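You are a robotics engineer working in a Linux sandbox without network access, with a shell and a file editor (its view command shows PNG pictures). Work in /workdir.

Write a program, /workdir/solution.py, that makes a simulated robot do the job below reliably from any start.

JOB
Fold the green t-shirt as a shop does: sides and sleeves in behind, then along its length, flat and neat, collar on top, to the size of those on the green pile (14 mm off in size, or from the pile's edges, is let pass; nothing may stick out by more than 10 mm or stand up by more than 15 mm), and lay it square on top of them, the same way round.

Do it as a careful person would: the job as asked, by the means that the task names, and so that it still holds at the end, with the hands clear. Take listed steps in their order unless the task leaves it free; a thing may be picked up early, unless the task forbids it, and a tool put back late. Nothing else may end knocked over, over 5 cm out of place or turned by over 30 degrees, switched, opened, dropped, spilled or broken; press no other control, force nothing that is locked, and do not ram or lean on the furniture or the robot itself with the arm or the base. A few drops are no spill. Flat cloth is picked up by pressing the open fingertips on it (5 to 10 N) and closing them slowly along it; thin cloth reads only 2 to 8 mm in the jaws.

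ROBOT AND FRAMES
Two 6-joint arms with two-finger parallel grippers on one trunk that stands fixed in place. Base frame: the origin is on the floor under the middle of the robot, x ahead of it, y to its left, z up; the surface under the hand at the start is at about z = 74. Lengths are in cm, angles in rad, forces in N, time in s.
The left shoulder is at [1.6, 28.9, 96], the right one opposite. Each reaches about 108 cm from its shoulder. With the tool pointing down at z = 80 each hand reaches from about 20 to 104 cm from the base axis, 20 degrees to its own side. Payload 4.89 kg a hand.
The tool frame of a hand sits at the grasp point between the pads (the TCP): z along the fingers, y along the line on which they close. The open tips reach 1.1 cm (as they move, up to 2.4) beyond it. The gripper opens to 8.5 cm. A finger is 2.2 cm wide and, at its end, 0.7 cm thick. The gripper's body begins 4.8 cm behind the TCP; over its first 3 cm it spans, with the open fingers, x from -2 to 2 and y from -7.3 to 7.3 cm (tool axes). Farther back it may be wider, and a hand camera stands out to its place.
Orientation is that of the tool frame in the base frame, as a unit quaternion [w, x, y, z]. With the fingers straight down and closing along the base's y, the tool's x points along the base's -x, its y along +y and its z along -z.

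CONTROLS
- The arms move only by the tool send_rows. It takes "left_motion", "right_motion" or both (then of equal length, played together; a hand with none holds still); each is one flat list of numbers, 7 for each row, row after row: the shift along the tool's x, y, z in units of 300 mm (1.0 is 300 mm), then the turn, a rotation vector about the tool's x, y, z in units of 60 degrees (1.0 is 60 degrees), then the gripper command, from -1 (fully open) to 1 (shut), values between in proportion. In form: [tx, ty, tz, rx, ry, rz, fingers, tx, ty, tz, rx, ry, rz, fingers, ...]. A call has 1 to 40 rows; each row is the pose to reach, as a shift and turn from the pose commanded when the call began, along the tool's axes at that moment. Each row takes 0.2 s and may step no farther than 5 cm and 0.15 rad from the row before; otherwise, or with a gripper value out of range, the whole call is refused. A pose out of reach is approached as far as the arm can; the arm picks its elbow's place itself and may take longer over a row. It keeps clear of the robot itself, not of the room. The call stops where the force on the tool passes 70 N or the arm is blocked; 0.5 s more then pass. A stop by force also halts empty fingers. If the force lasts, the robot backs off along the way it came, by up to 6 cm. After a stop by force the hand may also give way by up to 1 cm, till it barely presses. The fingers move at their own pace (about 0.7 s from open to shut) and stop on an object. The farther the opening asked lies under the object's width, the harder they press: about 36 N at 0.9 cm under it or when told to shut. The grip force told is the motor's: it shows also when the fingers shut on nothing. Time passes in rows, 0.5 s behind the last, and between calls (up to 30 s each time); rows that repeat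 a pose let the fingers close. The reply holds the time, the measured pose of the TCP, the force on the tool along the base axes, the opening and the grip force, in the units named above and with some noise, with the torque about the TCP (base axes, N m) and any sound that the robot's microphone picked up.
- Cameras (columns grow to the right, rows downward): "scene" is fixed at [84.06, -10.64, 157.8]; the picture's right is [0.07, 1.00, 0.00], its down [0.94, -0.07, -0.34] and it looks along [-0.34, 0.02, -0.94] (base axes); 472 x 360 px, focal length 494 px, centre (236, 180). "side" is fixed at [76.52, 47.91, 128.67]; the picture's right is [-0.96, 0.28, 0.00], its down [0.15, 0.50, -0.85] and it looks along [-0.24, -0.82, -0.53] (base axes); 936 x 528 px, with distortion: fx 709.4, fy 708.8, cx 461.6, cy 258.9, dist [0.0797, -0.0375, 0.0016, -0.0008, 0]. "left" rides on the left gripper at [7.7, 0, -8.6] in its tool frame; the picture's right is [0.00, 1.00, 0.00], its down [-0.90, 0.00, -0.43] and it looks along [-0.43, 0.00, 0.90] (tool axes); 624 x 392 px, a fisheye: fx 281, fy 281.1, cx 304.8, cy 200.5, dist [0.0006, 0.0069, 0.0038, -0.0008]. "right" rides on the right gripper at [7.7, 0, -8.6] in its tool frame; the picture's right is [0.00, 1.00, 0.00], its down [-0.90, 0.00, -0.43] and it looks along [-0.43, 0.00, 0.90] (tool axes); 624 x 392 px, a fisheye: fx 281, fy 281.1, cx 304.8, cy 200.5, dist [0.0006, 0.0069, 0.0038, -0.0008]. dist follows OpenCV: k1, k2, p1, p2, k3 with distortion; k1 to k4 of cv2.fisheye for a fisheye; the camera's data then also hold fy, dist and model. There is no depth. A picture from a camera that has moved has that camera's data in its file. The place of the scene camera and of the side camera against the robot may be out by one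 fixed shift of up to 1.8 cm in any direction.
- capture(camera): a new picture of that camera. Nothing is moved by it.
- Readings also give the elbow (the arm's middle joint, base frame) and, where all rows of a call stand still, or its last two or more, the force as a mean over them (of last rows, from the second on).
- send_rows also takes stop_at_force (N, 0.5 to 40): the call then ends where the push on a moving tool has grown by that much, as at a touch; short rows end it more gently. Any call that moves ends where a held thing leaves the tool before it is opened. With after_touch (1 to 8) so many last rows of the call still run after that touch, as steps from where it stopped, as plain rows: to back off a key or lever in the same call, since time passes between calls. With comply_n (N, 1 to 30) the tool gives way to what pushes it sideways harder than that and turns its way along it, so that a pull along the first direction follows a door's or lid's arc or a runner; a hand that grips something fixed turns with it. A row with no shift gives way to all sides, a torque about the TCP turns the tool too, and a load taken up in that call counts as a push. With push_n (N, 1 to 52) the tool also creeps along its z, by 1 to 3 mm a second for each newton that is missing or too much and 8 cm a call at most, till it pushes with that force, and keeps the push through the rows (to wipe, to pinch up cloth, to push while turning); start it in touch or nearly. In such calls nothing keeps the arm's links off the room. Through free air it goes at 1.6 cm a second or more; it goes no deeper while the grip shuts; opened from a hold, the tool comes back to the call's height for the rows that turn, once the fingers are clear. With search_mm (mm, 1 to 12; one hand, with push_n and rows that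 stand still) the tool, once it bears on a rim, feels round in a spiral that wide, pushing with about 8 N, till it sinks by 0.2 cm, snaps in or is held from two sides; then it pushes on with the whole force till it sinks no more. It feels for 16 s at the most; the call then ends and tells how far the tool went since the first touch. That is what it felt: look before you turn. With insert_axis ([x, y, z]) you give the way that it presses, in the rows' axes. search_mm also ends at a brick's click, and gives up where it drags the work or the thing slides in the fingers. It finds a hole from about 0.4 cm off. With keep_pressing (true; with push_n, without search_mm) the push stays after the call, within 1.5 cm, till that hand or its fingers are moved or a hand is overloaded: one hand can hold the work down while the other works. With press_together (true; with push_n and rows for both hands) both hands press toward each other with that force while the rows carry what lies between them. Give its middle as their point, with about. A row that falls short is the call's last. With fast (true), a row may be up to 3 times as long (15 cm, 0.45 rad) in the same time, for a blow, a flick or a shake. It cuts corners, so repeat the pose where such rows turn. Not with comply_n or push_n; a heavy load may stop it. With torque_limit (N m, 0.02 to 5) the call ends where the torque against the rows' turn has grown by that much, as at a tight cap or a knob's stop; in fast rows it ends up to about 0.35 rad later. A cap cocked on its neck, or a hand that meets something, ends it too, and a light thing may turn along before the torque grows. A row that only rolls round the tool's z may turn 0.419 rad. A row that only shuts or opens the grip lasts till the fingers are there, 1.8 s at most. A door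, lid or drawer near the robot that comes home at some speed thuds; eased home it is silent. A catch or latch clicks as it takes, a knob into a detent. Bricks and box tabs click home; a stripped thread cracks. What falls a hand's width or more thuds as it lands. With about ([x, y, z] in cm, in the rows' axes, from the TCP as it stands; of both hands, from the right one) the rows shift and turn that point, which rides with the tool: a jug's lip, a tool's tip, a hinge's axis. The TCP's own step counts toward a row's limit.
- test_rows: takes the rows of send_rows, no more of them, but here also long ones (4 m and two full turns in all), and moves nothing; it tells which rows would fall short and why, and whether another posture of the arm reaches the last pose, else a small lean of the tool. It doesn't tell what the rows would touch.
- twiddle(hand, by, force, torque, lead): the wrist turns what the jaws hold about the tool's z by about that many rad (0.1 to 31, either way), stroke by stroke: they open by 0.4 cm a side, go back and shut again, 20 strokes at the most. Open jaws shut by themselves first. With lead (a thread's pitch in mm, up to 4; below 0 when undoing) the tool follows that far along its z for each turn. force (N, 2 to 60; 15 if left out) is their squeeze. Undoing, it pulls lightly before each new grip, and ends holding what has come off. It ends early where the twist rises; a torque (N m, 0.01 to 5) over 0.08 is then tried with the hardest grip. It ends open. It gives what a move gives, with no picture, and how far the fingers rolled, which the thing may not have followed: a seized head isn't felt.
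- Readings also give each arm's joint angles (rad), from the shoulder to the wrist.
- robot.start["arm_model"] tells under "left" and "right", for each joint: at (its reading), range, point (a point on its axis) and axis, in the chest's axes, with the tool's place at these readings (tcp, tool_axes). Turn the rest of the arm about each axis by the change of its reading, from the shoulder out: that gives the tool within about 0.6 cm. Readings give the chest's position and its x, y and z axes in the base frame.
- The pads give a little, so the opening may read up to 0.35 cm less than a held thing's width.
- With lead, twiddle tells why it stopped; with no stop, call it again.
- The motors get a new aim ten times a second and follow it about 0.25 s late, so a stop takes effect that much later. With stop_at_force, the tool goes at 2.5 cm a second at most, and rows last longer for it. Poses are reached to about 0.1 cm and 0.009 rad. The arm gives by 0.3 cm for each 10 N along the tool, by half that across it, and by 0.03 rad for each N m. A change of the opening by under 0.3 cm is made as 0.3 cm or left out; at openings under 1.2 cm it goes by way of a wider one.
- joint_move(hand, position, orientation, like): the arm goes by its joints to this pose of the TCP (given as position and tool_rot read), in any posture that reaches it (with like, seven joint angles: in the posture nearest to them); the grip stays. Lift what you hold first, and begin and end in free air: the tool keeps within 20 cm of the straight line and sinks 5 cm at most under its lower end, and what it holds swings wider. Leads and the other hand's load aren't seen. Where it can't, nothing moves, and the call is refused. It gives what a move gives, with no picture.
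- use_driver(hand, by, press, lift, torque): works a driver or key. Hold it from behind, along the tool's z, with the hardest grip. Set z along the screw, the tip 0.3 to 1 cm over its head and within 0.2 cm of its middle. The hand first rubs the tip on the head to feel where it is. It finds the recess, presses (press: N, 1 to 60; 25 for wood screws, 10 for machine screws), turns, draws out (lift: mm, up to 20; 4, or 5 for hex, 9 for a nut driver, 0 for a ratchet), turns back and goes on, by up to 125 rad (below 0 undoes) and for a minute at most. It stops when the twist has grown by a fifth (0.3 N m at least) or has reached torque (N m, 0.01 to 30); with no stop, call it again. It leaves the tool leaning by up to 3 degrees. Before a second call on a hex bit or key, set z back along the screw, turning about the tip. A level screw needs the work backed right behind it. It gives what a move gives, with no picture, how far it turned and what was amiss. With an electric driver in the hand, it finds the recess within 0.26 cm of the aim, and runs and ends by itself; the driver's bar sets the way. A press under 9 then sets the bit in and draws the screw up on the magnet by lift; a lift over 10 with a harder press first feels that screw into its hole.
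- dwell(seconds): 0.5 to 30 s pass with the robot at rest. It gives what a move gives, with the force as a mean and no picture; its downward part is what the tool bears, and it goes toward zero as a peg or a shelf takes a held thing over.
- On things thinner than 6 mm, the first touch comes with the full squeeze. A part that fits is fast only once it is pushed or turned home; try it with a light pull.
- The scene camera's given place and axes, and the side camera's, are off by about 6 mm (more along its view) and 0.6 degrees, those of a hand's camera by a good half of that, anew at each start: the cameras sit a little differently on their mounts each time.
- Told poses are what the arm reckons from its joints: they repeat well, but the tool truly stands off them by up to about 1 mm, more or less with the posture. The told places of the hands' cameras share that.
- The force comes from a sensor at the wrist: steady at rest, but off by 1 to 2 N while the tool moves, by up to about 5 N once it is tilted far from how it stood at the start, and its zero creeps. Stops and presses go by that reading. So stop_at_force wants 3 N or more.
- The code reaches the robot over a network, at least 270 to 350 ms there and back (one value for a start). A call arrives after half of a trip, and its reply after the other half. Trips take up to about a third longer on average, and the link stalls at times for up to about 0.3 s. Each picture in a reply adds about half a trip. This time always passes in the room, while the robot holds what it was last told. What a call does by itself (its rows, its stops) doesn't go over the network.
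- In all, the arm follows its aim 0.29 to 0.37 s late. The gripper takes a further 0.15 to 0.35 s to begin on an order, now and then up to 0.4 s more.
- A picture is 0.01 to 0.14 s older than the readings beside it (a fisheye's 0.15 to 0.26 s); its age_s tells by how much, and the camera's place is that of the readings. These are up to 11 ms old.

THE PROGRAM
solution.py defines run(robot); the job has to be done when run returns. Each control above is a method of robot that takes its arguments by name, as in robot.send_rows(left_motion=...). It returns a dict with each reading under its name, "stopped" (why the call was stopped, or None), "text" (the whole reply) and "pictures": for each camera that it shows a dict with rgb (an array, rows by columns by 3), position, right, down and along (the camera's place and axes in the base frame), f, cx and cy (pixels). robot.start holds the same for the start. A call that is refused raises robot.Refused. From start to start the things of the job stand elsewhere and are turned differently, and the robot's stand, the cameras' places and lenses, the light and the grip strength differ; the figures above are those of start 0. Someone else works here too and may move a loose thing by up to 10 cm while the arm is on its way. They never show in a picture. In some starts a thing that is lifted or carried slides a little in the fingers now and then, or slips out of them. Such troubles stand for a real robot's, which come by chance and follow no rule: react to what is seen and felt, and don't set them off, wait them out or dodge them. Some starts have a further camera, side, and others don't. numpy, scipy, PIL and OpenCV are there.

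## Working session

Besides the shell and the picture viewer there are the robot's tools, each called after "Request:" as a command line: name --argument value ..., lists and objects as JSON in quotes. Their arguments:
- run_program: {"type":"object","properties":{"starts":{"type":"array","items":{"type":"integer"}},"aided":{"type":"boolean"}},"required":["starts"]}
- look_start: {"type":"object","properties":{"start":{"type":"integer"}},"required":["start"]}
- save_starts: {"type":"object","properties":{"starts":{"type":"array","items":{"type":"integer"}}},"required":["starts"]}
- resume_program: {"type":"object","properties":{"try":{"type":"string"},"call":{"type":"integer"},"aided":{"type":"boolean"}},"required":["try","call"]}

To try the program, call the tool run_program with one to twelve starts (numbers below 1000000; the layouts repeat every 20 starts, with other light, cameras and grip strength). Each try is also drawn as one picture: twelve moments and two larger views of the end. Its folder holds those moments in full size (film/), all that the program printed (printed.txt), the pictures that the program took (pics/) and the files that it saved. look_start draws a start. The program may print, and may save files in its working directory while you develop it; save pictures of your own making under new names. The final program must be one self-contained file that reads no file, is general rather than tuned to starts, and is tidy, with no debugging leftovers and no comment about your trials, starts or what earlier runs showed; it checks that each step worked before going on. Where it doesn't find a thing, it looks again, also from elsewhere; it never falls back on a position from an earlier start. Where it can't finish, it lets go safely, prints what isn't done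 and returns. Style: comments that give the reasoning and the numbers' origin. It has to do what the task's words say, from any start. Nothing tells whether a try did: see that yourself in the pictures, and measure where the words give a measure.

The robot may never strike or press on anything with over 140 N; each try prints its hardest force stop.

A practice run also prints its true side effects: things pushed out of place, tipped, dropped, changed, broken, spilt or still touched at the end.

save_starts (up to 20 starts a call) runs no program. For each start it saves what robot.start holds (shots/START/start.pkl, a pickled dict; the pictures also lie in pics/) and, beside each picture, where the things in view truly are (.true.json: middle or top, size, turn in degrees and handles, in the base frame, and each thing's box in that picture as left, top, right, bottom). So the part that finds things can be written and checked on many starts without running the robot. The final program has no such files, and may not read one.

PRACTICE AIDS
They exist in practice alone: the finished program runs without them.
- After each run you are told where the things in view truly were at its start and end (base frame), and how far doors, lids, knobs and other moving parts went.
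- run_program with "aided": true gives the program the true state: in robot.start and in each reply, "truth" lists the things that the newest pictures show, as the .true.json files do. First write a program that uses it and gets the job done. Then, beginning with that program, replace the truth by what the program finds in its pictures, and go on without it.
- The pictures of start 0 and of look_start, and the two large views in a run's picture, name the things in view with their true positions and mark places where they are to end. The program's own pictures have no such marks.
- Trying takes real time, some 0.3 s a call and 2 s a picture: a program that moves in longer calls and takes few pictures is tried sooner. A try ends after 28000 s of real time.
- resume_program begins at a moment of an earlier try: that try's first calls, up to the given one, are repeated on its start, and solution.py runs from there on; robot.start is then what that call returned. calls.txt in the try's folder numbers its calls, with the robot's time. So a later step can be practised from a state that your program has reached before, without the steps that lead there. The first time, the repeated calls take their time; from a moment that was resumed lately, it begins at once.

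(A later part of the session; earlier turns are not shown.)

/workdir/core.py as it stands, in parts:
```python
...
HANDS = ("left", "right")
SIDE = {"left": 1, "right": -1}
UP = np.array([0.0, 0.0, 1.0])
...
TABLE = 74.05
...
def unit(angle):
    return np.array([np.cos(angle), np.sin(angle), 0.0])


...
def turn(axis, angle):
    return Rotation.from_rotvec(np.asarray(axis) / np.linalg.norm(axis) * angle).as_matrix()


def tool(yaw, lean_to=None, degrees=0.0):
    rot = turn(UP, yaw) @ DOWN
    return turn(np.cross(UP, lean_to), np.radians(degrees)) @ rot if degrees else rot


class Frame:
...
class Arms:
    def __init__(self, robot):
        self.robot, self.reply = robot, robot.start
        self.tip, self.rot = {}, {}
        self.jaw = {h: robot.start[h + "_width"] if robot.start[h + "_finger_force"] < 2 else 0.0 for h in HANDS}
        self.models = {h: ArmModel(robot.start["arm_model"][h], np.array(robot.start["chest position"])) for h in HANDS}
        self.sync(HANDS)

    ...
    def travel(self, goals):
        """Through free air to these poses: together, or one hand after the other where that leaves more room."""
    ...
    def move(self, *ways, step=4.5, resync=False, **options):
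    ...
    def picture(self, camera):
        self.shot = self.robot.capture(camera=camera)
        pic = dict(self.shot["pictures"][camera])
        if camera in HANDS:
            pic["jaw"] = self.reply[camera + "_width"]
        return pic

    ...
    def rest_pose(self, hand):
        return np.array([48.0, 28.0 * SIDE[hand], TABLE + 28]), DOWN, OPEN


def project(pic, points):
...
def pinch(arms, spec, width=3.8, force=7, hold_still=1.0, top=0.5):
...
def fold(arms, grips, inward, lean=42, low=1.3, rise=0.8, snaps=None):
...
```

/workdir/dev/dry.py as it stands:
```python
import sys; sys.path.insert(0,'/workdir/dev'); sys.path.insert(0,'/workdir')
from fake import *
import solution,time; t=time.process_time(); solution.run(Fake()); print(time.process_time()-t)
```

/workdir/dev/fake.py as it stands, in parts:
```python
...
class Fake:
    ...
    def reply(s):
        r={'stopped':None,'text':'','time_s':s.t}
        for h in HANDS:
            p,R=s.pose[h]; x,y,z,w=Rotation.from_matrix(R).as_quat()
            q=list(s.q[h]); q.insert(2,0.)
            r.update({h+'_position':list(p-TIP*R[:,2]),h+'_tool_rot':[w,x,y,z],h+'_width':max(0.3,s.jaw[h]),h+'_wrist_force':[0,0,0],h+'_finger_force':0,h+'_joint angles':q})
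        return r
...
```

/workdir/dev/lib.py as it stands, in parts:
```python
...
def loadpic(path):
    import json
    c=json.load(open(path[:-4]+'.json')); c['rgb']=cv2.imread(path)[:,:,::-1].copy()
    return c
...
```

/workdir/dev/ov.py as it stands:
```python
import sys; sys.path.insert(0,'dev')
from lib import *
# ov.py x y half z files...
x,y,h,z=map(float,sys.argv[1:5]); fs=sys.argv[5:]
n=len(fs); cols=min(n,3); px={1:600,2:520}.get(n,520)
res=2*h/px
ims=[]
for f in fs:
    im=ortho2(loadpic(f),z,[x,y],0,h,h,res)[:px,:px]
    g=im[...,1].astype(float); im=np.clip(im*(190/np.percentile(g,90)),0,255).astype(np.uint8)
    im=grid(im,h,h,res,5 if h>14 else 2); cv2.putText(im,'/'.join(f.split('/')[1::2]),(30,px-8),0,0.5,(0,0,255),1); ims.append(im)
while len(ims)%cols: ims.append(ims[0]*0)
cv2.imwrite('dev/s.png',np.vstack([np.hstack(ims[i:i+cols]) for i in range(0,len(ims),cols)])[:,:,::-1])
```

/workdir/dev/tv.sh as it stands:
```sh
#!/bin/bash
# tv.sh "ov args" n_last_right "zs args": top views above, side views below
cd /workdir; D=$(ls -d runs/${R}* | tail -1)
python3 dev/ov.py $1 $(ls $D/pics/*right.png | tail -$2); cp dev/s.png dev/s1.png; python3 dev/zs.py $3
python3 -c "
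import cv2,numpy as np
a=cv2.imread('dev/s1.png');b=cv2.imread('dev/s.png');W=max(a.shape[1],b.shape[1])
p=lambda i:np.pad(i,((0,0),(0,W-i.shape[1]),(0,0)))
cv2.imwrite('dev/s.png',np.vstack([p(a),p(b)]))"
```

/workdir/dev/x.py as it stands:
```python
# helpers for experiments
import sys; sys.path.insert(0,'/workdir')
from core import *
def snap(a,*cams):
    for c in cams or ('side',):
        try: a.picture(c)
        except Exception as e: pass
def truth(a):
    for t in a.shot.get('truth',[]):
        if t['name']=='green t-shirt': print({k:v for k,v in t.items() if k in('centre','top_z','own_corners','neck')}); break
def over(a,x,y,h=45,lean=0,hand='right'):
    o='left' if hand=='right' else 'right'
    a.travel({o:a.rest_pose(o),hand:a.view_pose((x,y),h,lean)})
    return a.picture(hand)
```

View /workdir/dev/s.png

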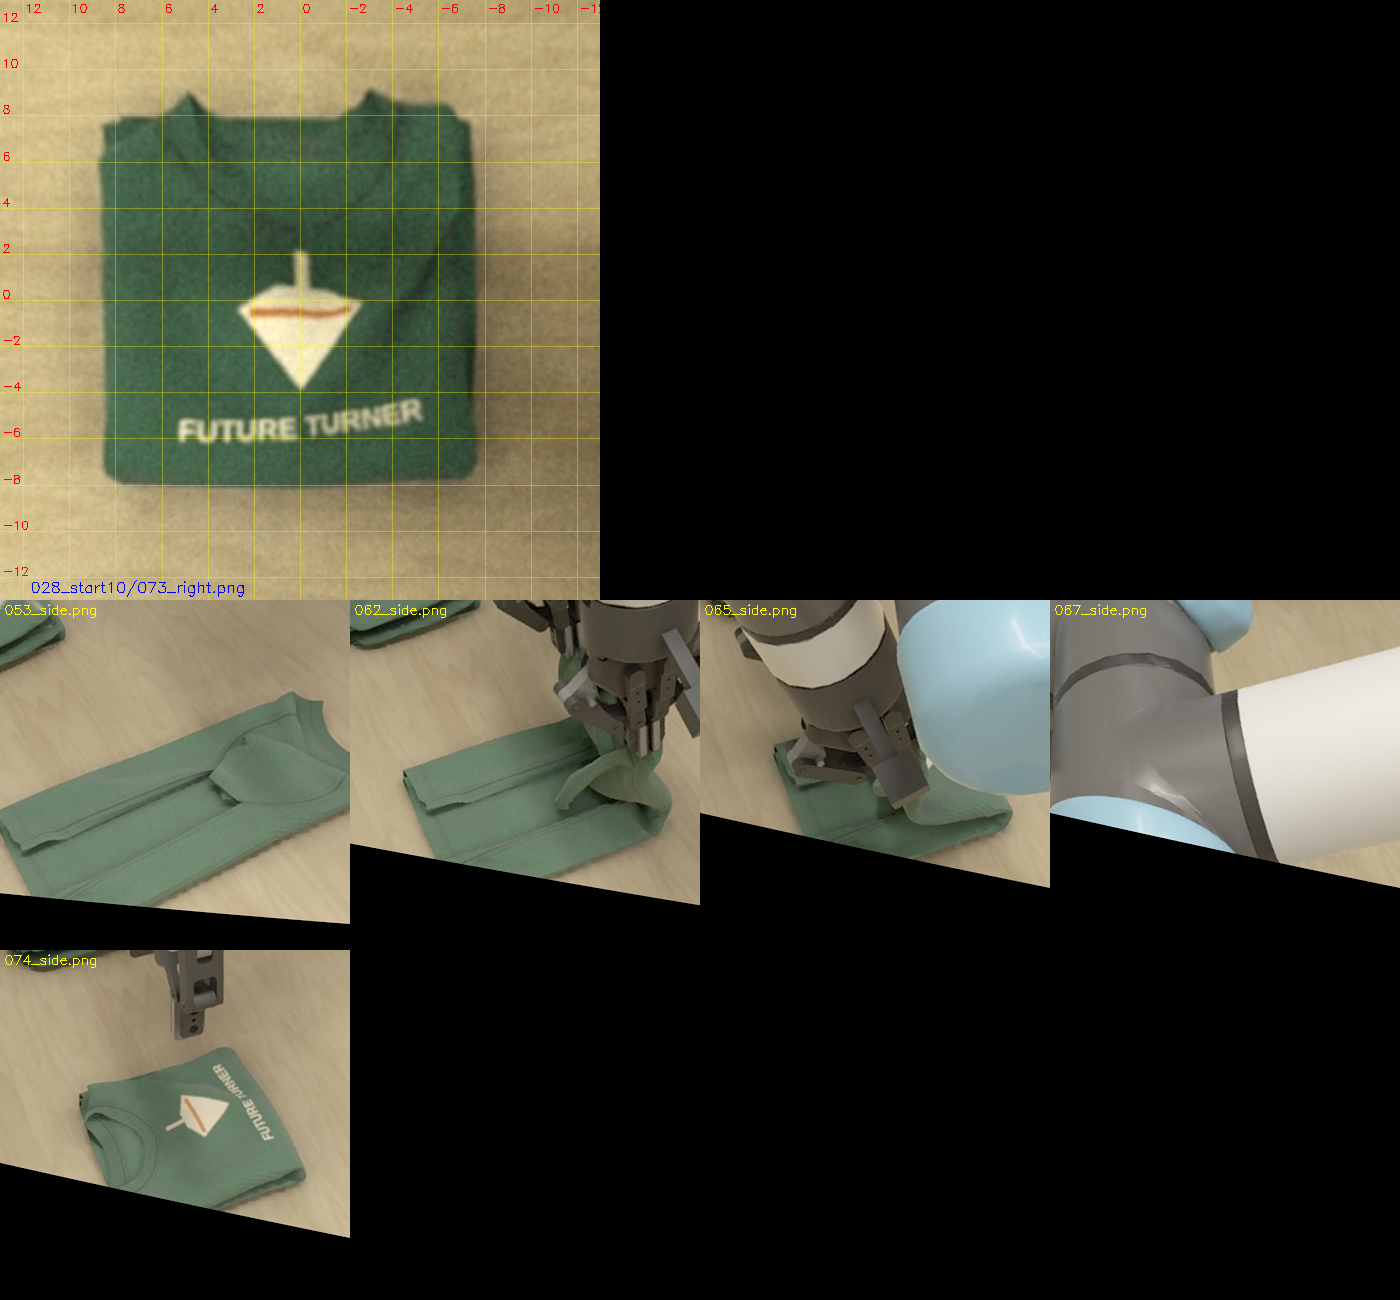

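```bash
cd /workdir
sed -n 38,44p runs/028_start10/calls.txt
cat > solution.py <<'E'
import sys; sys.path.insert(0,'/workdir/dev')
from x import *
import core
def run(robot):
    a=Arms(robot); core.VERBOSE=False; a.jaw={h:0 for h in HANDS}
    for h in HANDS: a.tip[h]=a.tip[h]-0.35*UP
    F=Frame(75.3,1.0,np.radians(-179.0))
    yaw={h:F.yaw+np.pi-SIDE[h]*np.pi/2 for h in HANDS}
    w=lambda d,z,lean,jaw=0,dt=0,**k:{**{h:(F(30-d,-SIDE[h]*6.3+dt,z),tool(yaw[h],-F.along,lean),jaw) for h in HANDS},**k}
    a.move(w(1.5,3,5),w(5,5,15),w(10,5.5,25),step=2); snap(a,'side','left')
    a.move(w(18,5.5,30),step=2); snap(a,'side','left')
    a.move(w(24,4.5,30),w(26.6,2,30),step=2); snap(a,'left')
    a.move(w(26.6,2.4,30,2.2,rows=2),w(26.6,2.4,30,2.2,rows=2),w(29,5,30,2.2),w(29,12,10,2.2),step=2.5)
    a.travel({h:a.rest_pose(h) for h in HANDS})
    over(a,66,1,28); truth(a); snap(a,'side')
E
```

```text
38 89.5 s send_rows
39 91.2 s send_rows
40 93.6 s send_rows
41 96.5 s send_rows
42 96.9 s capture
43 100.4 s send_rows
44 100.7 s capture
```

Request:
resume_program --try "runs/028_start10" --call 41 --aided true

```text
start 10: the program ran to its end; ended at 117 s after 13 calls; force stops 0; side effects: none; picture: runs/029_start10/film.png
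truly, at the start (base frame, cm): green t-shirt middle [58.3, -1.8, 74.2], its own corners (two of the hem, then the upper outer ends) [[39.4, 10.8, 74.2], [40.7, -16.1, 74.4], [68.0, -22.3, 74.3], [66.0, 19.5, 74.3]], the middle of its top edge [74.3, -1.0, 74.2], 100% lying open; duster middle [61.2, 38.0, 75.8], its own corners [[58.7, 49.2, 74.5], [60.5, 39.5, 74.1], [70.2, 29.5, 74.8], [55.1, 40.9, 74.3]], 25% lying open; folded green t-shirt middle [67.9, -34.1, 77.0], turned -85.0 degrees; folded green t-shirt middle [67.7, -33.6, 75.0], turned -88.0 degrees
truly, at the end (base frame, cm): green t-shirt middle [67.0, 1.0, 75.2], its own corners (two of the hem, then the upper outer ends) [[76.4, 6.2, 75.1], [76.2, -2.1, 75.3], [67.3, 5.7, 75.5], [64.2, -0.6, 74.5]], the middle of its top edge [73.5, 1.3, 74.6], 30% lying open; duster middle [61.2, 38.0, 75.8], its own corners [[58.7, 49.2, 74.5], [60.5, 39.5, 74.1], [70.2, 29.5, 74.8], [55.1, 40.9, 74.3]], 25% lying open; folded green t-shirt middle [67.9, -34.1, 77.0], turned -85.0 degrees; folded green t-shirt middle [67.7, -33.6, 75.0], turned -88.0 degrees
{'centre': [67.0, 1.0, 75.2], 'top_z': 77.8, 'own_corners': [[76.4, 6.2, 75.1], [76.2, -2.1, 75.3], [67.3, 5.7, 75.5], [64.2, -0.6, 74.5]], 'neck': [73.5, 1.3, 74.6]}
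```

```bash
cd /workdir && ls runs/029*/pics | grep png | tr '\n' ' '; sed -i 's/^S=.*//' dev/ov.py; dev/tv.sh "67 1 13 75.5" 1 "4 300 15 0[6-9][0-9]_(side|left) 56,1,78 56,1,78 62,1,78 62,1,78 67,1,77"
```

```text
062_side.png 063_left.png 066_side.png 067_left.png 069_left.png 075_right.png 076_side.png 
```

View /workdir/dev/s.png

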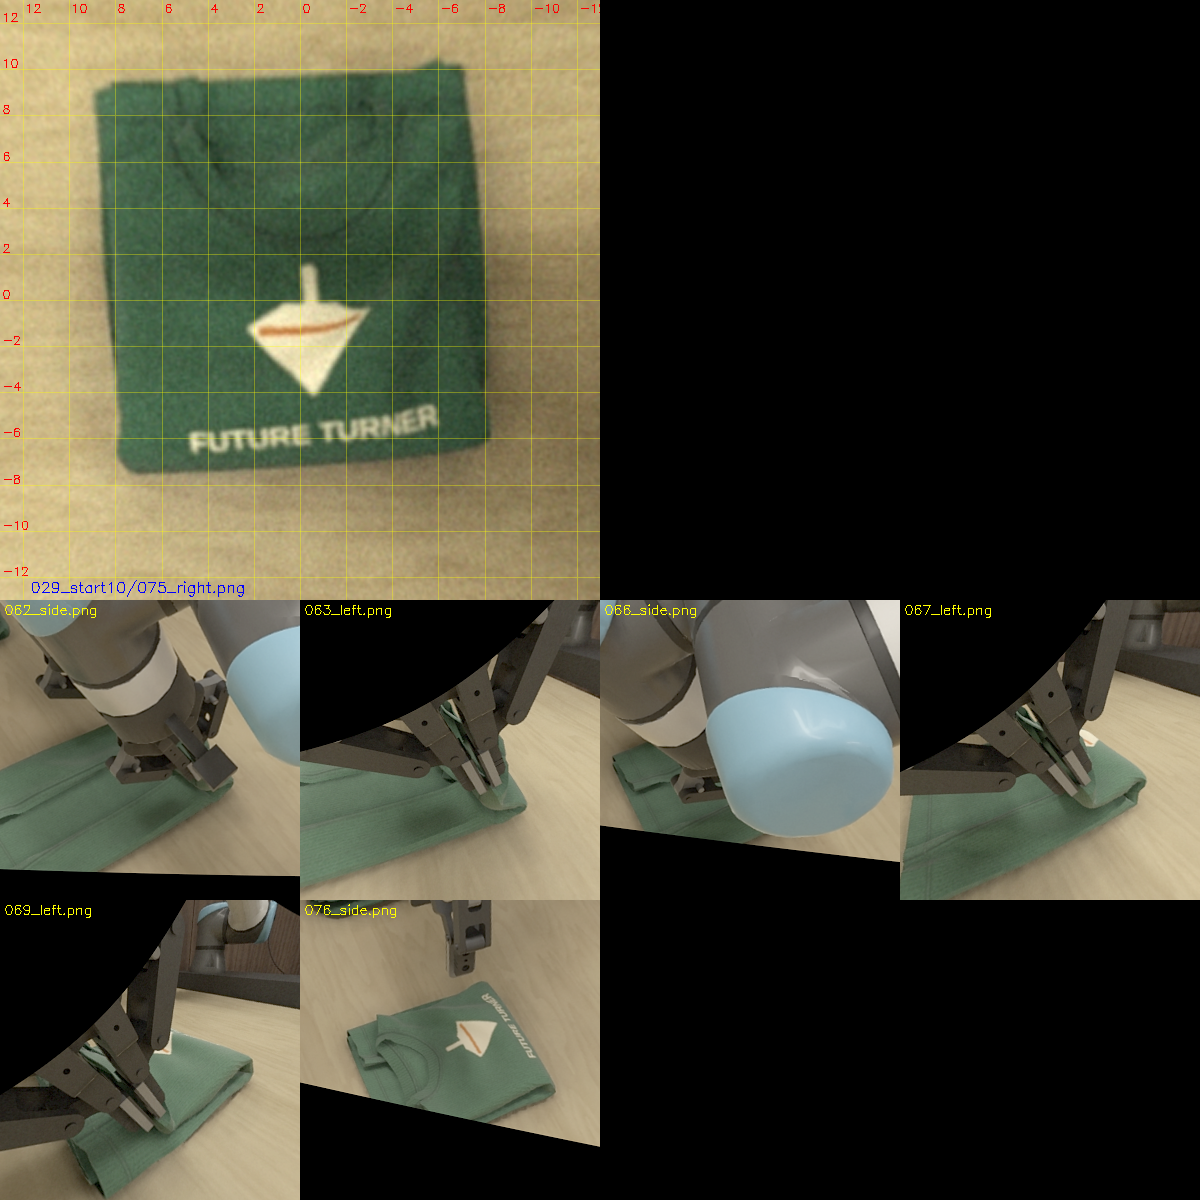

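```bash
cd /workdir
cat > solution.py <<'E'
import sys; sys.path.insert(0,'/workdir/dev')
from x import *
import core
def run(robot):
    a=Arms(robot); core.VERBOSE=False
    F=Frame(75.3,1.0,np.radians(-179.0))
    yaw={h:F.yaw+np.pi-SIDE[h]*np.pi/2 for h in HANDS}
    grips={h:(F(2.6,-SIDE[h]*6.3),yaw[h],26.8,0*UP) for h in HANDS}
    a.travel({h:(g[0]+14*UP,tool(yaw[h]),4.2) for h,g in grips.items()})
    pinch(a,{h:(g[0],-F.along,tool(yaw[h])) for h,g in grips.items()},width=4.0,force=8,top=1.0)
    print(a.reply['left_width'],a.reply['right_width'])
    fold(a,grips,F.along,lean=35,low=2.0,rise=0.75)
    a.travel({h:a.rest_pose(h) for h in HANDS})
    over(a,50,1,28); truth(a); snap(a,'side')
    grips={h:(F(29.2,-SIDE[h]*6.3),yaw[h],22.5,0*UP) for h in HANDS}
    a.travel({h:(g[0]+14*UP,tool(yaw[h]),4.2) for h,g in grips.items()})
    pinch(a,{h:(g[0],F.along,tool(yaw[h])) for h,g in grips.items()},width=5.0,force=8,top=1.8)
    print(a.reply['left_width'],a.reply['right_width'])
    fold(a,grips,-F.along,lean=35,low=2.0,rise=0.95,snaps=lambda:snap(a,'left'))
    a.travel({h:a.rest_pose(h) for h in HANDS})
    over(a,64,1,28); truth(a); snap(a,'side')
E
python3 dev/dry.py | grep -v "^rows"
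```

```text
0.3 0.3
0.3 0.3
0.674993629
```

Request:
resume_program --try "runs/027_start10" --call 37 --aided true

```text
start 10: the program ran to its end; ended at 143 s after 25 calls; force stops 0; side effects: none; picture: runs/030_start10/film.png
truly, at the start (base frame, cm): green t-shirt middle [58.3, -1.8, 74.2], its own corners (two of the hem, then the upper outer ends) [[39.4, 10.8, 74.2], [40.7, -16.1, 74.4], [68.0, -22.3, 74.3], [66.0, 19.5, 74.3]], the middle of its top edge [74.3, -1.0, 74.2], 100% lying open; duster middle [61.2, 38.0, 75.8], its own corners [[58.7, 49.2, 74.5], [60.5, 39.5, 74.1], [70.2, 29.5, 74.8], [55.1, 40.9, 74.3]], 25% lying open; folded green t-shirt middle [67.9, -34.1, 77.0], turned -85.0 degrees; folded green t-shirt middle [67.7, -33.6, 75.0], turned -88.0 degrees
truly, at the end (base frame, cm): green t-shirt middle [57.3, 1.1, 74.8], its own corners (two of the hem, then the upper outer ends) [[66.9, 6.0, 75.7], [65.4, -2.5, 75.7], [50.0, 5.5, 75.1], [50.2, -3.3, 75.4]], the middle of its top edge [42.8, 0.5, 74.2], 47% lying open; duster middle [61.2, 38.0, 75.8], its own corners [[58.7, 49.2, 74.5], [60.5, 39.5, 74.1], [70.2, 29.5, 74.8], [55.1, 40.9, 74.3]], 25% lying open; folded green t-shirt middle [67.9, -34.1, 77.0], turned -85.0 degrees; folded green t-shirt middle [67.7, -33.6, 75.0], turned -88.0 degrees
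0.48 0.36
{'centre': [51.4, 1.0, 75.2], 'top_z': 77.3, 'own_corners': [[43.2, 6.1, 75.0], [43.3, -2.6, 74.8], [50.0, 5.5, 75.1], [50.0, -3.3, 75.3]], 'neck': [42.6, 0.7, 74.2]}
0.63 0.69
{'centre': [57.3, 1.1, 74.8], 'top_z': 78.4, 'own_corners': [[66.9, 6.0, 75.7], [65.4, -2.5, 75.7], [50.0, 5.5, 75.1], [50.2, -3.3, 75.4]], 'neck': [42.8, 0.5, 74.2]}
```

```bash
cd /workdir && ls runs/030*/pics | grep png | tr '\n' ' '; dev/tv.sh "57 1 19 75.5" 2 "3 340 14 0[6-9][0-9]_(side|left) 50,1,76 57,1,80 62,1,78 64,1,77"
```

```text
054_side.png 067_right.png 068_side.png 076_left.png 078_left.png 081_left.png 086_right.png 087_side.png 
```

View /workdir/dev/s.png

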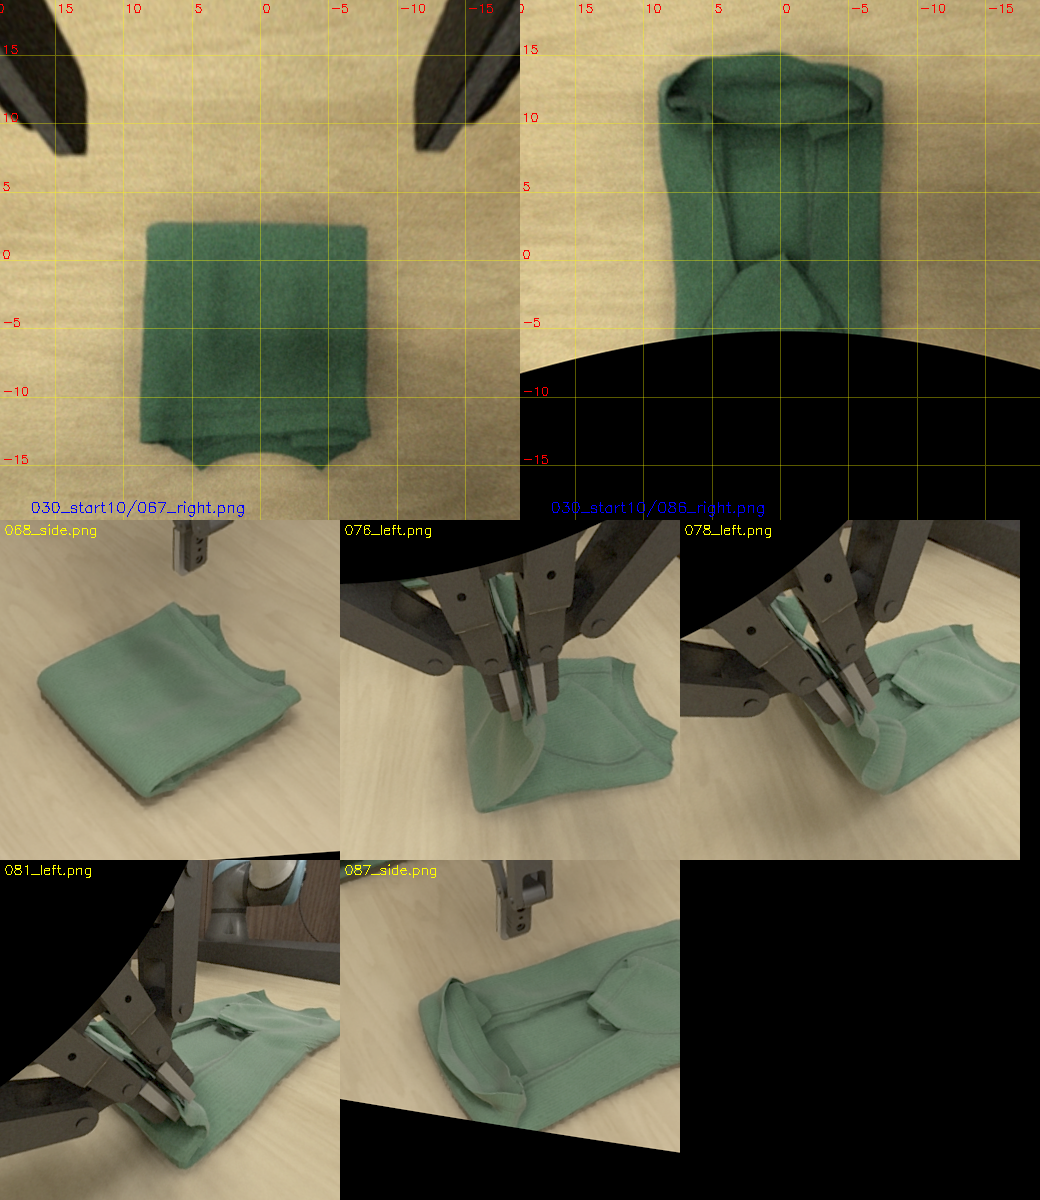

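```bash
cd /workdir
sed -n 42,49p runs/030_start10/calls.txt | tr '\n' ';'
cat >> dev/x.py <<'E'
def graze(a,x,y,yaw,hand='right',dist=22,z=1.6):
    "camera low, looking along unit(yaw)"
    R=tool(yaw,-unit(yaw),48); p=np.array([x,y,TABLE+z])-unit(yaw)*(dist-12)
    o='left' if hand=='right' else 'right'
    a.travel({o:a.rest_pose(o),hand:(p+10*UP,R,8.5)}); a.move({hand:(p,R,8.5)}); a.picture(hand); a.move({hand:(p+10*UP,R,8.5)})
E
cat > dev/prof.py <<'E'
import sys,glob; sys.path.insert(0,'dev')
from lib import *
# prof.py x y z0 files : vertical plane through (x,y), facing the camera, with a cm grid
P=np.array(list(map(float,sys.argv[1:4]))); ims=[]
for f in sys.argv[4:]:
    c=loadpic(f); d=P-np.array(c['position']); d[2]=0; D=np.linalg.norm(d); d/=D; r=np.cross(d,UP)
    U,V=np.meshgrid(np.linspace(-15,15,1050),np.linspace(6,-4,350))
    uv=project(c,P+U[...,None]*r+V[...,None]*UP).astype(np.float32)
    im=cv2.remap(c['rgb'],uv[...,0],uv[...,1],cv2.INTER_CUBIC); im=(255*(im/255)**0.6).astype(np.uint8)
    for z in range(0,5): y=int((6-z)*35); im[y,::4]=(255,255,0); cv2.putText(im,str(z),(2,y),0,0.45,(255,0,0))
    cv2.putText(im,f.split('/')[-1]+' d%.0f h%.1f'%(D,c['position'][2]-P[2]),(24,14),0,0.45,(255,255,0)); ims.append(im)
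cv2.imwrite('dev/s.png',np.vstack(ims)[:,:,::-1])
E
cat > solution.py <<'E'
import sys; sys.path.insert(0,'/workdir/dev')
from x import *
import core
def run(robot):
    a=Arms(robot); core.VERBOSE=False
    graze(a,51,1,np.pi/2,dist=25)
    graze(a,51,1,-np.pi/2,'left',dist=25)
    truth(a)
E
python3 dev/dry.py 2>&1| head -8
```

```text
42 102.7 s send_rows;43 105.7 s send_rows;44 109.0 s send_rows;45 111.6 s send_rows;46 111.9 s capture;47 112.3 s capture;48 116.0 s send_rows;49 117.8 s send_rows;rows 13 arms  25.7@0 end  37.6 table 11.8 ymin -49.8 ikerr 0.0 elbow 1.75..2.29
rows  3 arms  39.1@0 end  42.6 table  1.8 ymin -49.8 ikerr 0.0 elbow 1.95..2.28
rows  3 arms  37.6@2 end  37.6 table  5.2 ymin -49.8 ikerr 0.0 elbow 1.95..2.28
rows 13 arms  33.0@5 end  39.4 table 11.8 ymin -50.0 ikerr 0.0 elbow 1.95..2.32
rows  3 arms  40.8@0 end  44.3 table  1.8 ymin -46.9 ikerr 0.0 elbow 1.95..2.29
rows  3 arms  39.4@2 end  39.4 table  5.2 ymin -46.9 ikerr 0.0 elbow 1.95..2.29
0.14423078600000006
```

Request:
resume_program --try "runs/030_start10" --call 47 --aided true

```text
start 10: the program ran to its end; ended at 127 s after 8 calls; force stops 0; side effects: none; picture: runs/031_start10/film.png
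truly, at the start (base frame, cm): green t-shirt middle [58.3, -1.8, 74.2], its own corners (two of the hem, then the upper outer ends) [[39.4, 10.8, 74.2], [40.7, -16.1, 74.4], [68.0, -22.3, 74.3], [66.0, 19.5, 74.3]], the middle of its top edge [74.3, -1.0, 74.2], 100% lying open; duster middle [61.2, 38.0, 75.8], its own corners [[58.7, 49.2, 74.5], [60.5, 39.5, 74.1], [70.2, 29.5, 74.8], [55.1, 40.9, 74.3]], 25% lying open; folded green t-shirt middle [67.9, -34.1, 77.0], turned -85.0 degrees; folded green t-shirt middle [67.7, -33.6, 75.0], turned -88.0 degrees
truly, at the end (base frame, cm): green t-shirt middle [51.4, 1.0, 75.2], its own corners (two of the hem, then the upper outer ends) [[43.2, 6.1, 75.0], [43.3, -2.6, 74.8], [50.0, 5.5, 75.1], [50.0, -3.3, 75.3]], the middle of its top edge [42.6, 0.7, 74.2], 28% lying open; duster middle [61.2, 38.0, 75.8], its own corners [[58.7, 49.2, 74.5], [60.5, 39.5, 74.1], [70.2, 29.5, 74.8], [55.1, 40.9, 74.3]], 25% lying open; folded green t-shirt middle [67.9, -34.1, 77.0], turned -85.0 degrees; folded green t-shirt middle [67.7, -33.6, 75.0], turned -88.0 degrees
{'centre': [51.4, 1.0, 75.2], 'top_z': 77.3, 'own_corners': [[43.2, 6.1, 75.0], [43.3, -2.6, 74.8], [50.0, 5.5, 75.1], [50.0, -3.3, 75.3]], 'neck': [42.6, 0.7, 74.2]}
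```

```bash
cd /workdir && python3 dev/prof.py 51 1 74.05 $(ls runs/031*/pics/*.png | grep -E "right|left")
```

```text
(no output)
```

View /workdir/dev/s.png

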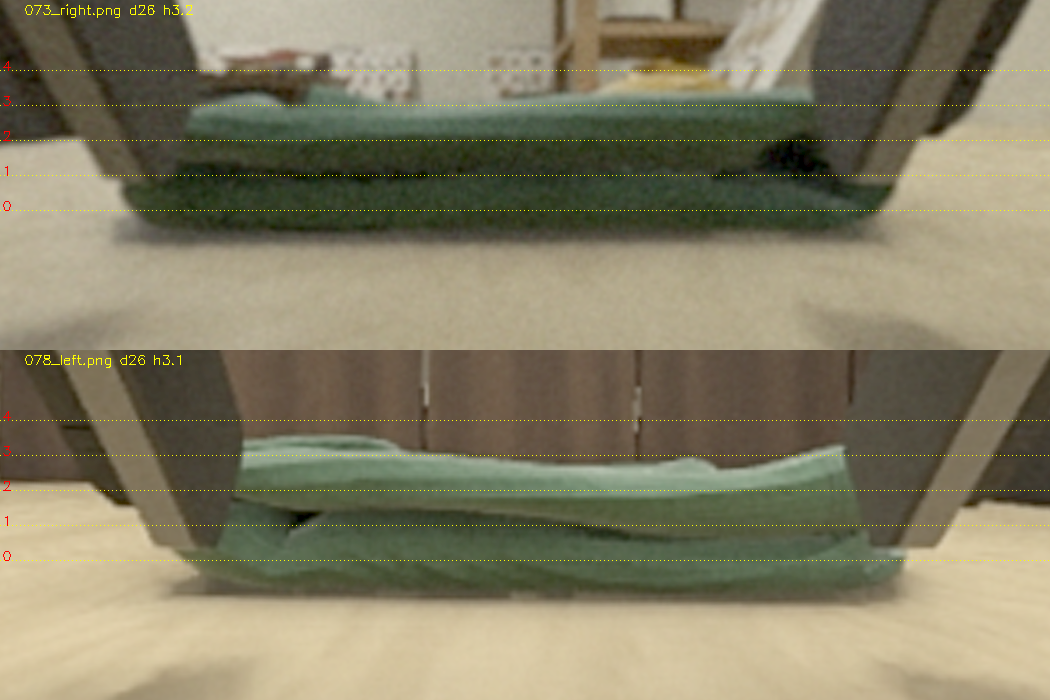

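```bash
cd /workdir
python3 - <<'E'
s=open('/workdir/core.py').read()
open('/workdir/core.py','w').write(s)
E
cat > solution.py <<'E'
import sys; sys.path.insert(0,'/workdir/dev')
from x import *
import core
def run(robot):
    a=Arms(robot); core.VERBOSE=False
    F=Frame(75.3,1.0,np.radians(-179.0))
    yaw={h:F.yaw+np.pi-SIDE[h]*np.pi/2 for h in HANDS}
    grips={h:(F(28.8,-SIDE[h]*6.2),yaw[h],22.5,0*UP) for h in HANDS}
    a.travel({h:(g[0]+14*UP,tool(yaw[h]),4.2) for h,g in grips.items()})
    pinch(a,{h:(g[0],F.along,tool(yaw[h],F.along,10)) for h,g in grips.items()},width=5.4,force=9,top=1.8)
    print(a.reply['left_width'],a.reply['right_width']); snap(a,'left')
    fold(a,grips,-F.along,lean=35,low=2.0,rise=1.0,snaps=lambda:snap(a,'left'))
    a.travel({h:a.rest_pose(h) for h in HANDS})
    over(a,64,1,28); truth(a); snap(a,'side')
E
```

```text
(no output)
```

Request:
resume_program --try "runs/030_start10" --call 47 --aided true

```text
start 10: the program ran to its end; ended at 143 s after 16 calls; force stops 0; side effects: none; picture: runs/032_start10/film.png
truly, at the start (base frame, cm): green t-shirt middle [58.3, -1.8, 74.2], its own corners (two of the hem, then the upper outer ends) [[39.4, 10.8, 74.2], [40.7, -16.1, 74.4], [68.0, -22.3, 74.3], [66.0, 19.5, 74.3]], the middle of its top edge [74.3, -1.0, 74.2], 100% lying open; duster middle [61.2, 38.0, 75.8], its own corners [[58.7, 49.2, 74.5], [60.5, 39.5, 74.1], [70.2, 29.5, 74.8], [55.1, 40.9, 74.3]], 25% lying open; folded green t-shirt middle [67.9, -34.1, 77.0], turned -85.0 degrees; folded green t-shirt middle [67.7, -33.6, 75.0], turned -88.0 degrees
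truly, at the end (base frame, cm): green t-shirt middle [65.5, 1.1, 75.2], its own corners (two of the hem, then the upper outer ends) [[74.0, 6.3, 75.1], [74.3, -0.9, 75.5], [65.2, 5.8, 75.7], [66.4, -2.2, 75.0]], the middle of its top edge [72.3, 1.0, 75.5], 28% lying open; duster middle [61.2, 38.0, 75.8], its own corners [[58.7, 49.2, 74.5], [60.5, 39.5, 74.1], [70.2, 29.5, 74.8], [55.1, 40.9, 74.3]], 25% lying open; folded green t-shirt middle [67.9, -34.1, 77.0], turned -85.0 degrees; folded green t-shirt middle [67.7, -33.6, 75.0], turned -88.0 degrees
gap 1.0 miss 0.0
0.63 0.75
gap 1.0 miss 0.0
gap 1.0 miss 0.0
{'centre': [65.5, 1.1, 75.2], 'top_z': 77.7, 'own_corners': [[74.0, 6.3, 75.1], [74.3, -0.9, 75.5], [65.2, 5.8, 75.7], [66.4, -2.2, 75.0]], 'neck': [72.3, 1.0, 75.5]}
```

```bash
cd /workdir && ls runs/032*/pics | grep png | tr '\n' ' '; dev/tv.sh "64 1 14 75.5" 1 "5 280 13 0[7-9][0-9]_(side|left) 46,1,76 57,1,80 62,1,78 64,1,77"
```

```text
070_side.png 076_left.png 079_left.png 081_left.png 083_left.png 088_right.png 089_side.png 
```

View /workdir/dev/s.png

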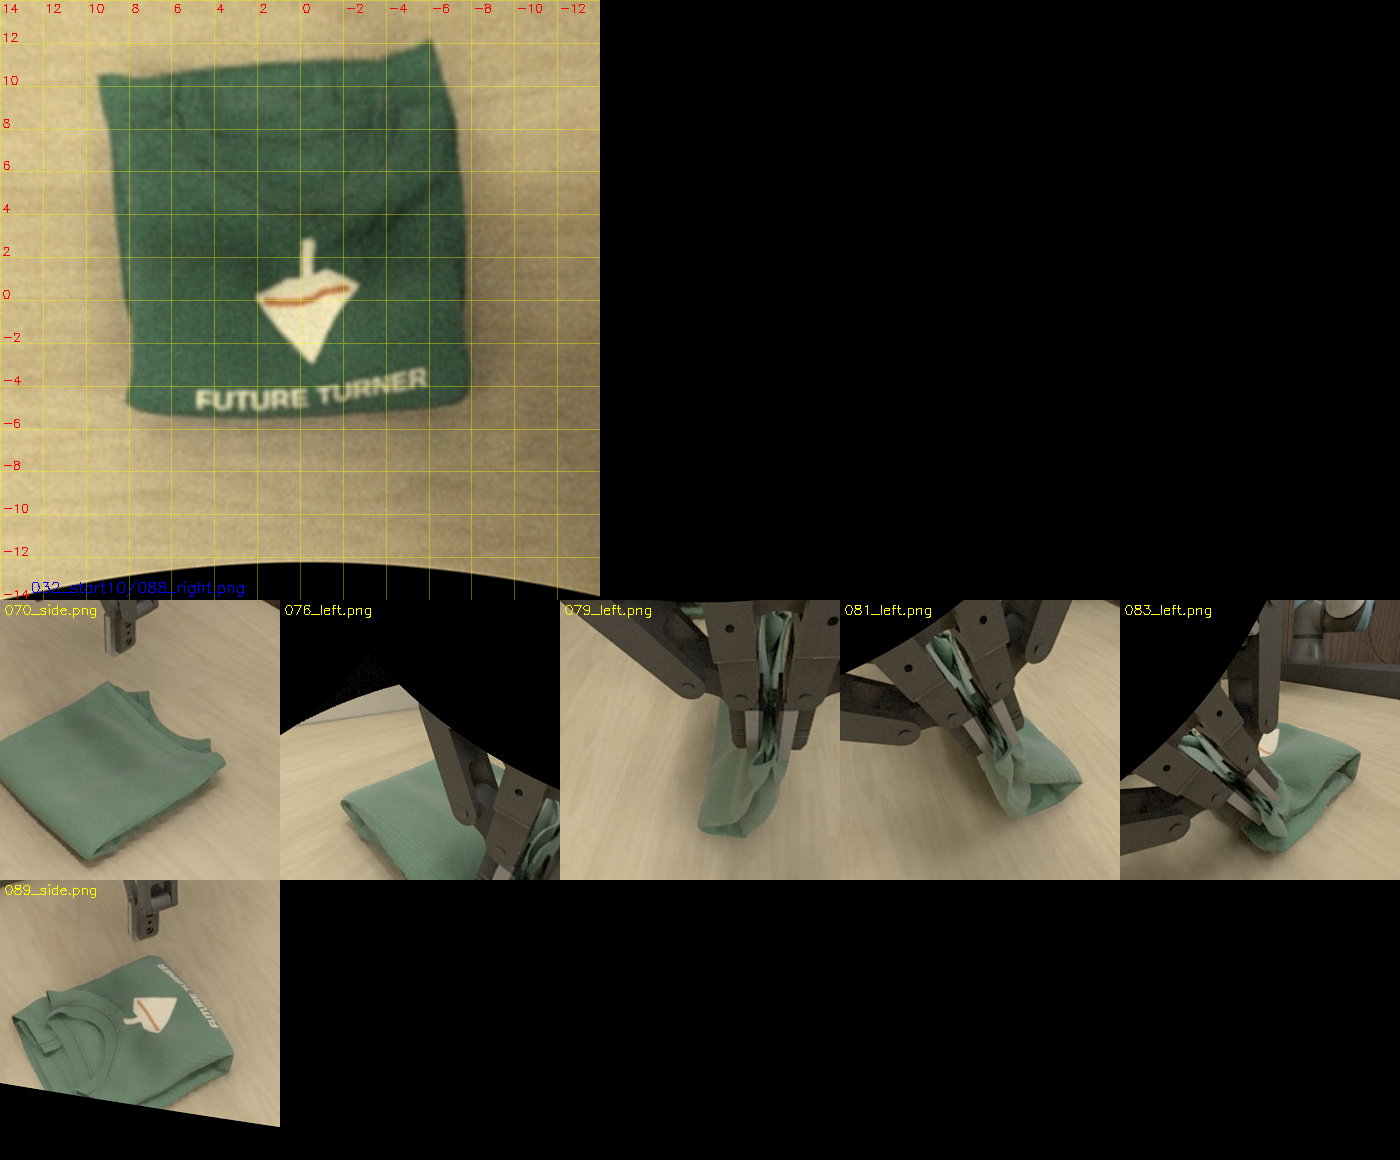

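```bash
cd /workdir
cat >> dev/x.py <<'E'
def tips(a,tag=''):
    snap(a,'scene')
    for t in a.shot.get('truth',[]):
        if t['name']=='green t-shirt': c=t['own_corners']; print(tag,'1st',c[2],'2nd',c[3],'hem',c[0][0],c[1][0],'top',t['top_z']); break
E
cat > solution.py <<'E'
import sys; sys.path.insert(0,'/workdir/dev')
from x import *
import core
def run(robot):
    a=Arms(robot); core.VERBOSE=False; a.jaw={h:0 for h in HANDS}
    for h in HANDS: a.tip[h]=a.tip[h]-0.35*UP
    F=Frame(75.3,1.0,np.radians(-179.0))
    yaw={h:F.yaw+np.pi-SIDE[h]*np.pi/2 for h in HANDS}
    def w(d,z,lean,dy=0,roll=0,jaw=0,**k):
        Q=turn(-F.along,np.radians(roll))
        return {**{h:(F(30-d,-dy,z)+Q@(-F.across*SIDE[h]*6.3),Q@tool(yaw[h],-F.along,lean),jaw) for h in HANDS},**k}
    a.move(w(1,4.5,0),w(4,9,0),step=2); tips(a)
    for p in [(8,12,5,-1),(12,13,10,-2),(16,12.5,15,-3),(19,11,20,-3.5),(21.5,9,25,-3),(23.3,6.5,28,-1.5),(24.3,4,30,0.3),(24.8,2.2,30,0)]:
        a.move(w(*p),step=2); tips(a,p)
    D=24.8
    a.move(w(D,2.6,30,jaw=2.2,rows=2),w(D,2.6,30,jaw=2.2,rows=2),w(D+2.4,5,30,jaw=2.2),w(D+2.4,12,10,jaw=2.2),step=2.5)
    a.travel({h:a.rest_pose(h) for h in HANDS})
    over(a,66,1,28); truth(a); snap(a,'side')
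E
```

```text
(no output)
```

Request:
resume_program --try "runs/028_start10" --call 41 --aided true

```text
start 10: the program ran to its end; ended at 124 s after 23 calls; force stops 0; side effects: none; picture: runs/033_start10/film.png
truly, at the start (base frame, cm): green t-shirt middle [58.3, -1.8, 74.2], its own corners (two of the hem, then the upper outer ends) [[39.4, 10.8, 74.2], [40.7, -16.1, 74.4], [68.0, -22.3, 74.3], [66.0, 19.5, 74.3]], the middle of its top edge [74.3, -1.0, 74.2], 100% lying open; duster middle [61.2, 38.0, 75.8], its own corners [[58.7, 49.2, 74.5], [60.5, 39.5, 74.1], [70.2, 29.5, 74.8], [55.1, 40.9, 74.3]], 25% lying open; folded green t-shirt middle [67.9, -34.1, 77.0], turned -85.0 degrees; folded green t-shirt middle [67.7, -33.6, 75.0], turned -88.0 degrees
truly, at the end (base frame, cm): green t-shirt middle [65.8, 0.9, 75.2], its own corners (two of the hem, then the upper outer ends) [[74.5, 6.3, 75.2], [74.6, -1.6, 75.3], [67.0, 4.6, 75.2], [65.3, -1.5, 74.8]], the middle of its top edge [72.8, 1.1, 74.6], 29% lying open; duster middle [61.2, 38.0, 75.8], its own corners [[58.7, 49.2, 74.5], [60.5, 39.5, 74.1], [70.2, 29.5, 74.8], [55.1, 40.9, 74.3]], 25% lying open; folded green t-shirt middle [67.9, -34.1, 77.0], turned -85.0 degrees; folded green t-shirt middle [67.7, -33.6, 75.0], turned -88.0 degrees
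 1st [50.9, 5.2, 78.4] 2nd [52.3, -3.1, 79.4] hem 75.0 74.3 top 84.8
(8, 12, 5, -1) 1st [54.0, 4.4, 81.2] 2nd [56.6, -2.1, 78.0] hem 74.8 74.3 top 87.9
(12, 13, 10, -2) 1st [57.4, 3.5, 82.2] 2nd [59.0, -1.9, 77.5] hem 74.7 74.6 top 88.9
(16, 12.5, 15, -3) 1st [61.6, 2.5, 81.7] 2nd [63.8, -2.6, 76.9] hem 74.6 75.0 top 88.5
(19, 11, 20, -3.5) 1st [64.9, 2.1, 80.2] 2nd [65.2, -2.7, 75.5] hem 74.6 75.0 top 87.2
(21.5, 9, 25, -3) 1st [66.5, 2.6, 78.1] 2nd [65.2, -2.7, 75.3] hem 74.6 75.0 top 85.4
(23.3, 6.5, 28, -1.5) 1st [67.2, 3.6, 75.9] 2nd [65.7, -2.3, 75.0] hem 74.6 75.0 top 83.0
(24.3, 4, 30, 0.3) 1st [67.2, 4.6, 75.1] 2nd [65.6, -1.6, 74.8] hem 74.6 74.9 top 80.6
(24.8, 2.2, 30, 0) 1st [67.2, 4.5, 75.1] 2nd [65.6, -1.7, 74.7] hem 74.6 74.9 top 78.8
{'centre': [65.8, 0.9, 75.2], 'top_z': 78.1, 'own_corners': [[74.5, 6.3, 75.2], [74.6, -1.6, 75.3], [67.0, 4.6, 75.2], [65.3, -1.5, 74.8]], 'neck': [72.8, 1.1, 74.6]}
```

```bash
cd /workdir && ls runs/033*/pics | grep png | tr '\n' ' '; dev/tv.sh "66 1 13 75.5" 1 "1 600 11 0[7-9][0-9]_(side) 66,1,76"; python3 - <<'E'
import cv2,numpy as np
a=cv2.imread('/workdir/dev/s.png'); cv2.imwrite('/workdir/dev/s.png',np.hstack([a[:600],a[600:1200]]))
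E
```

```text
062_scene.png 064_scene.png 066_scene.png 068_scene.png 070_scene.png 072_scene.png 074_scene.png 076_scene.png 078_scene.png 083_right.png 084_side.png 
```

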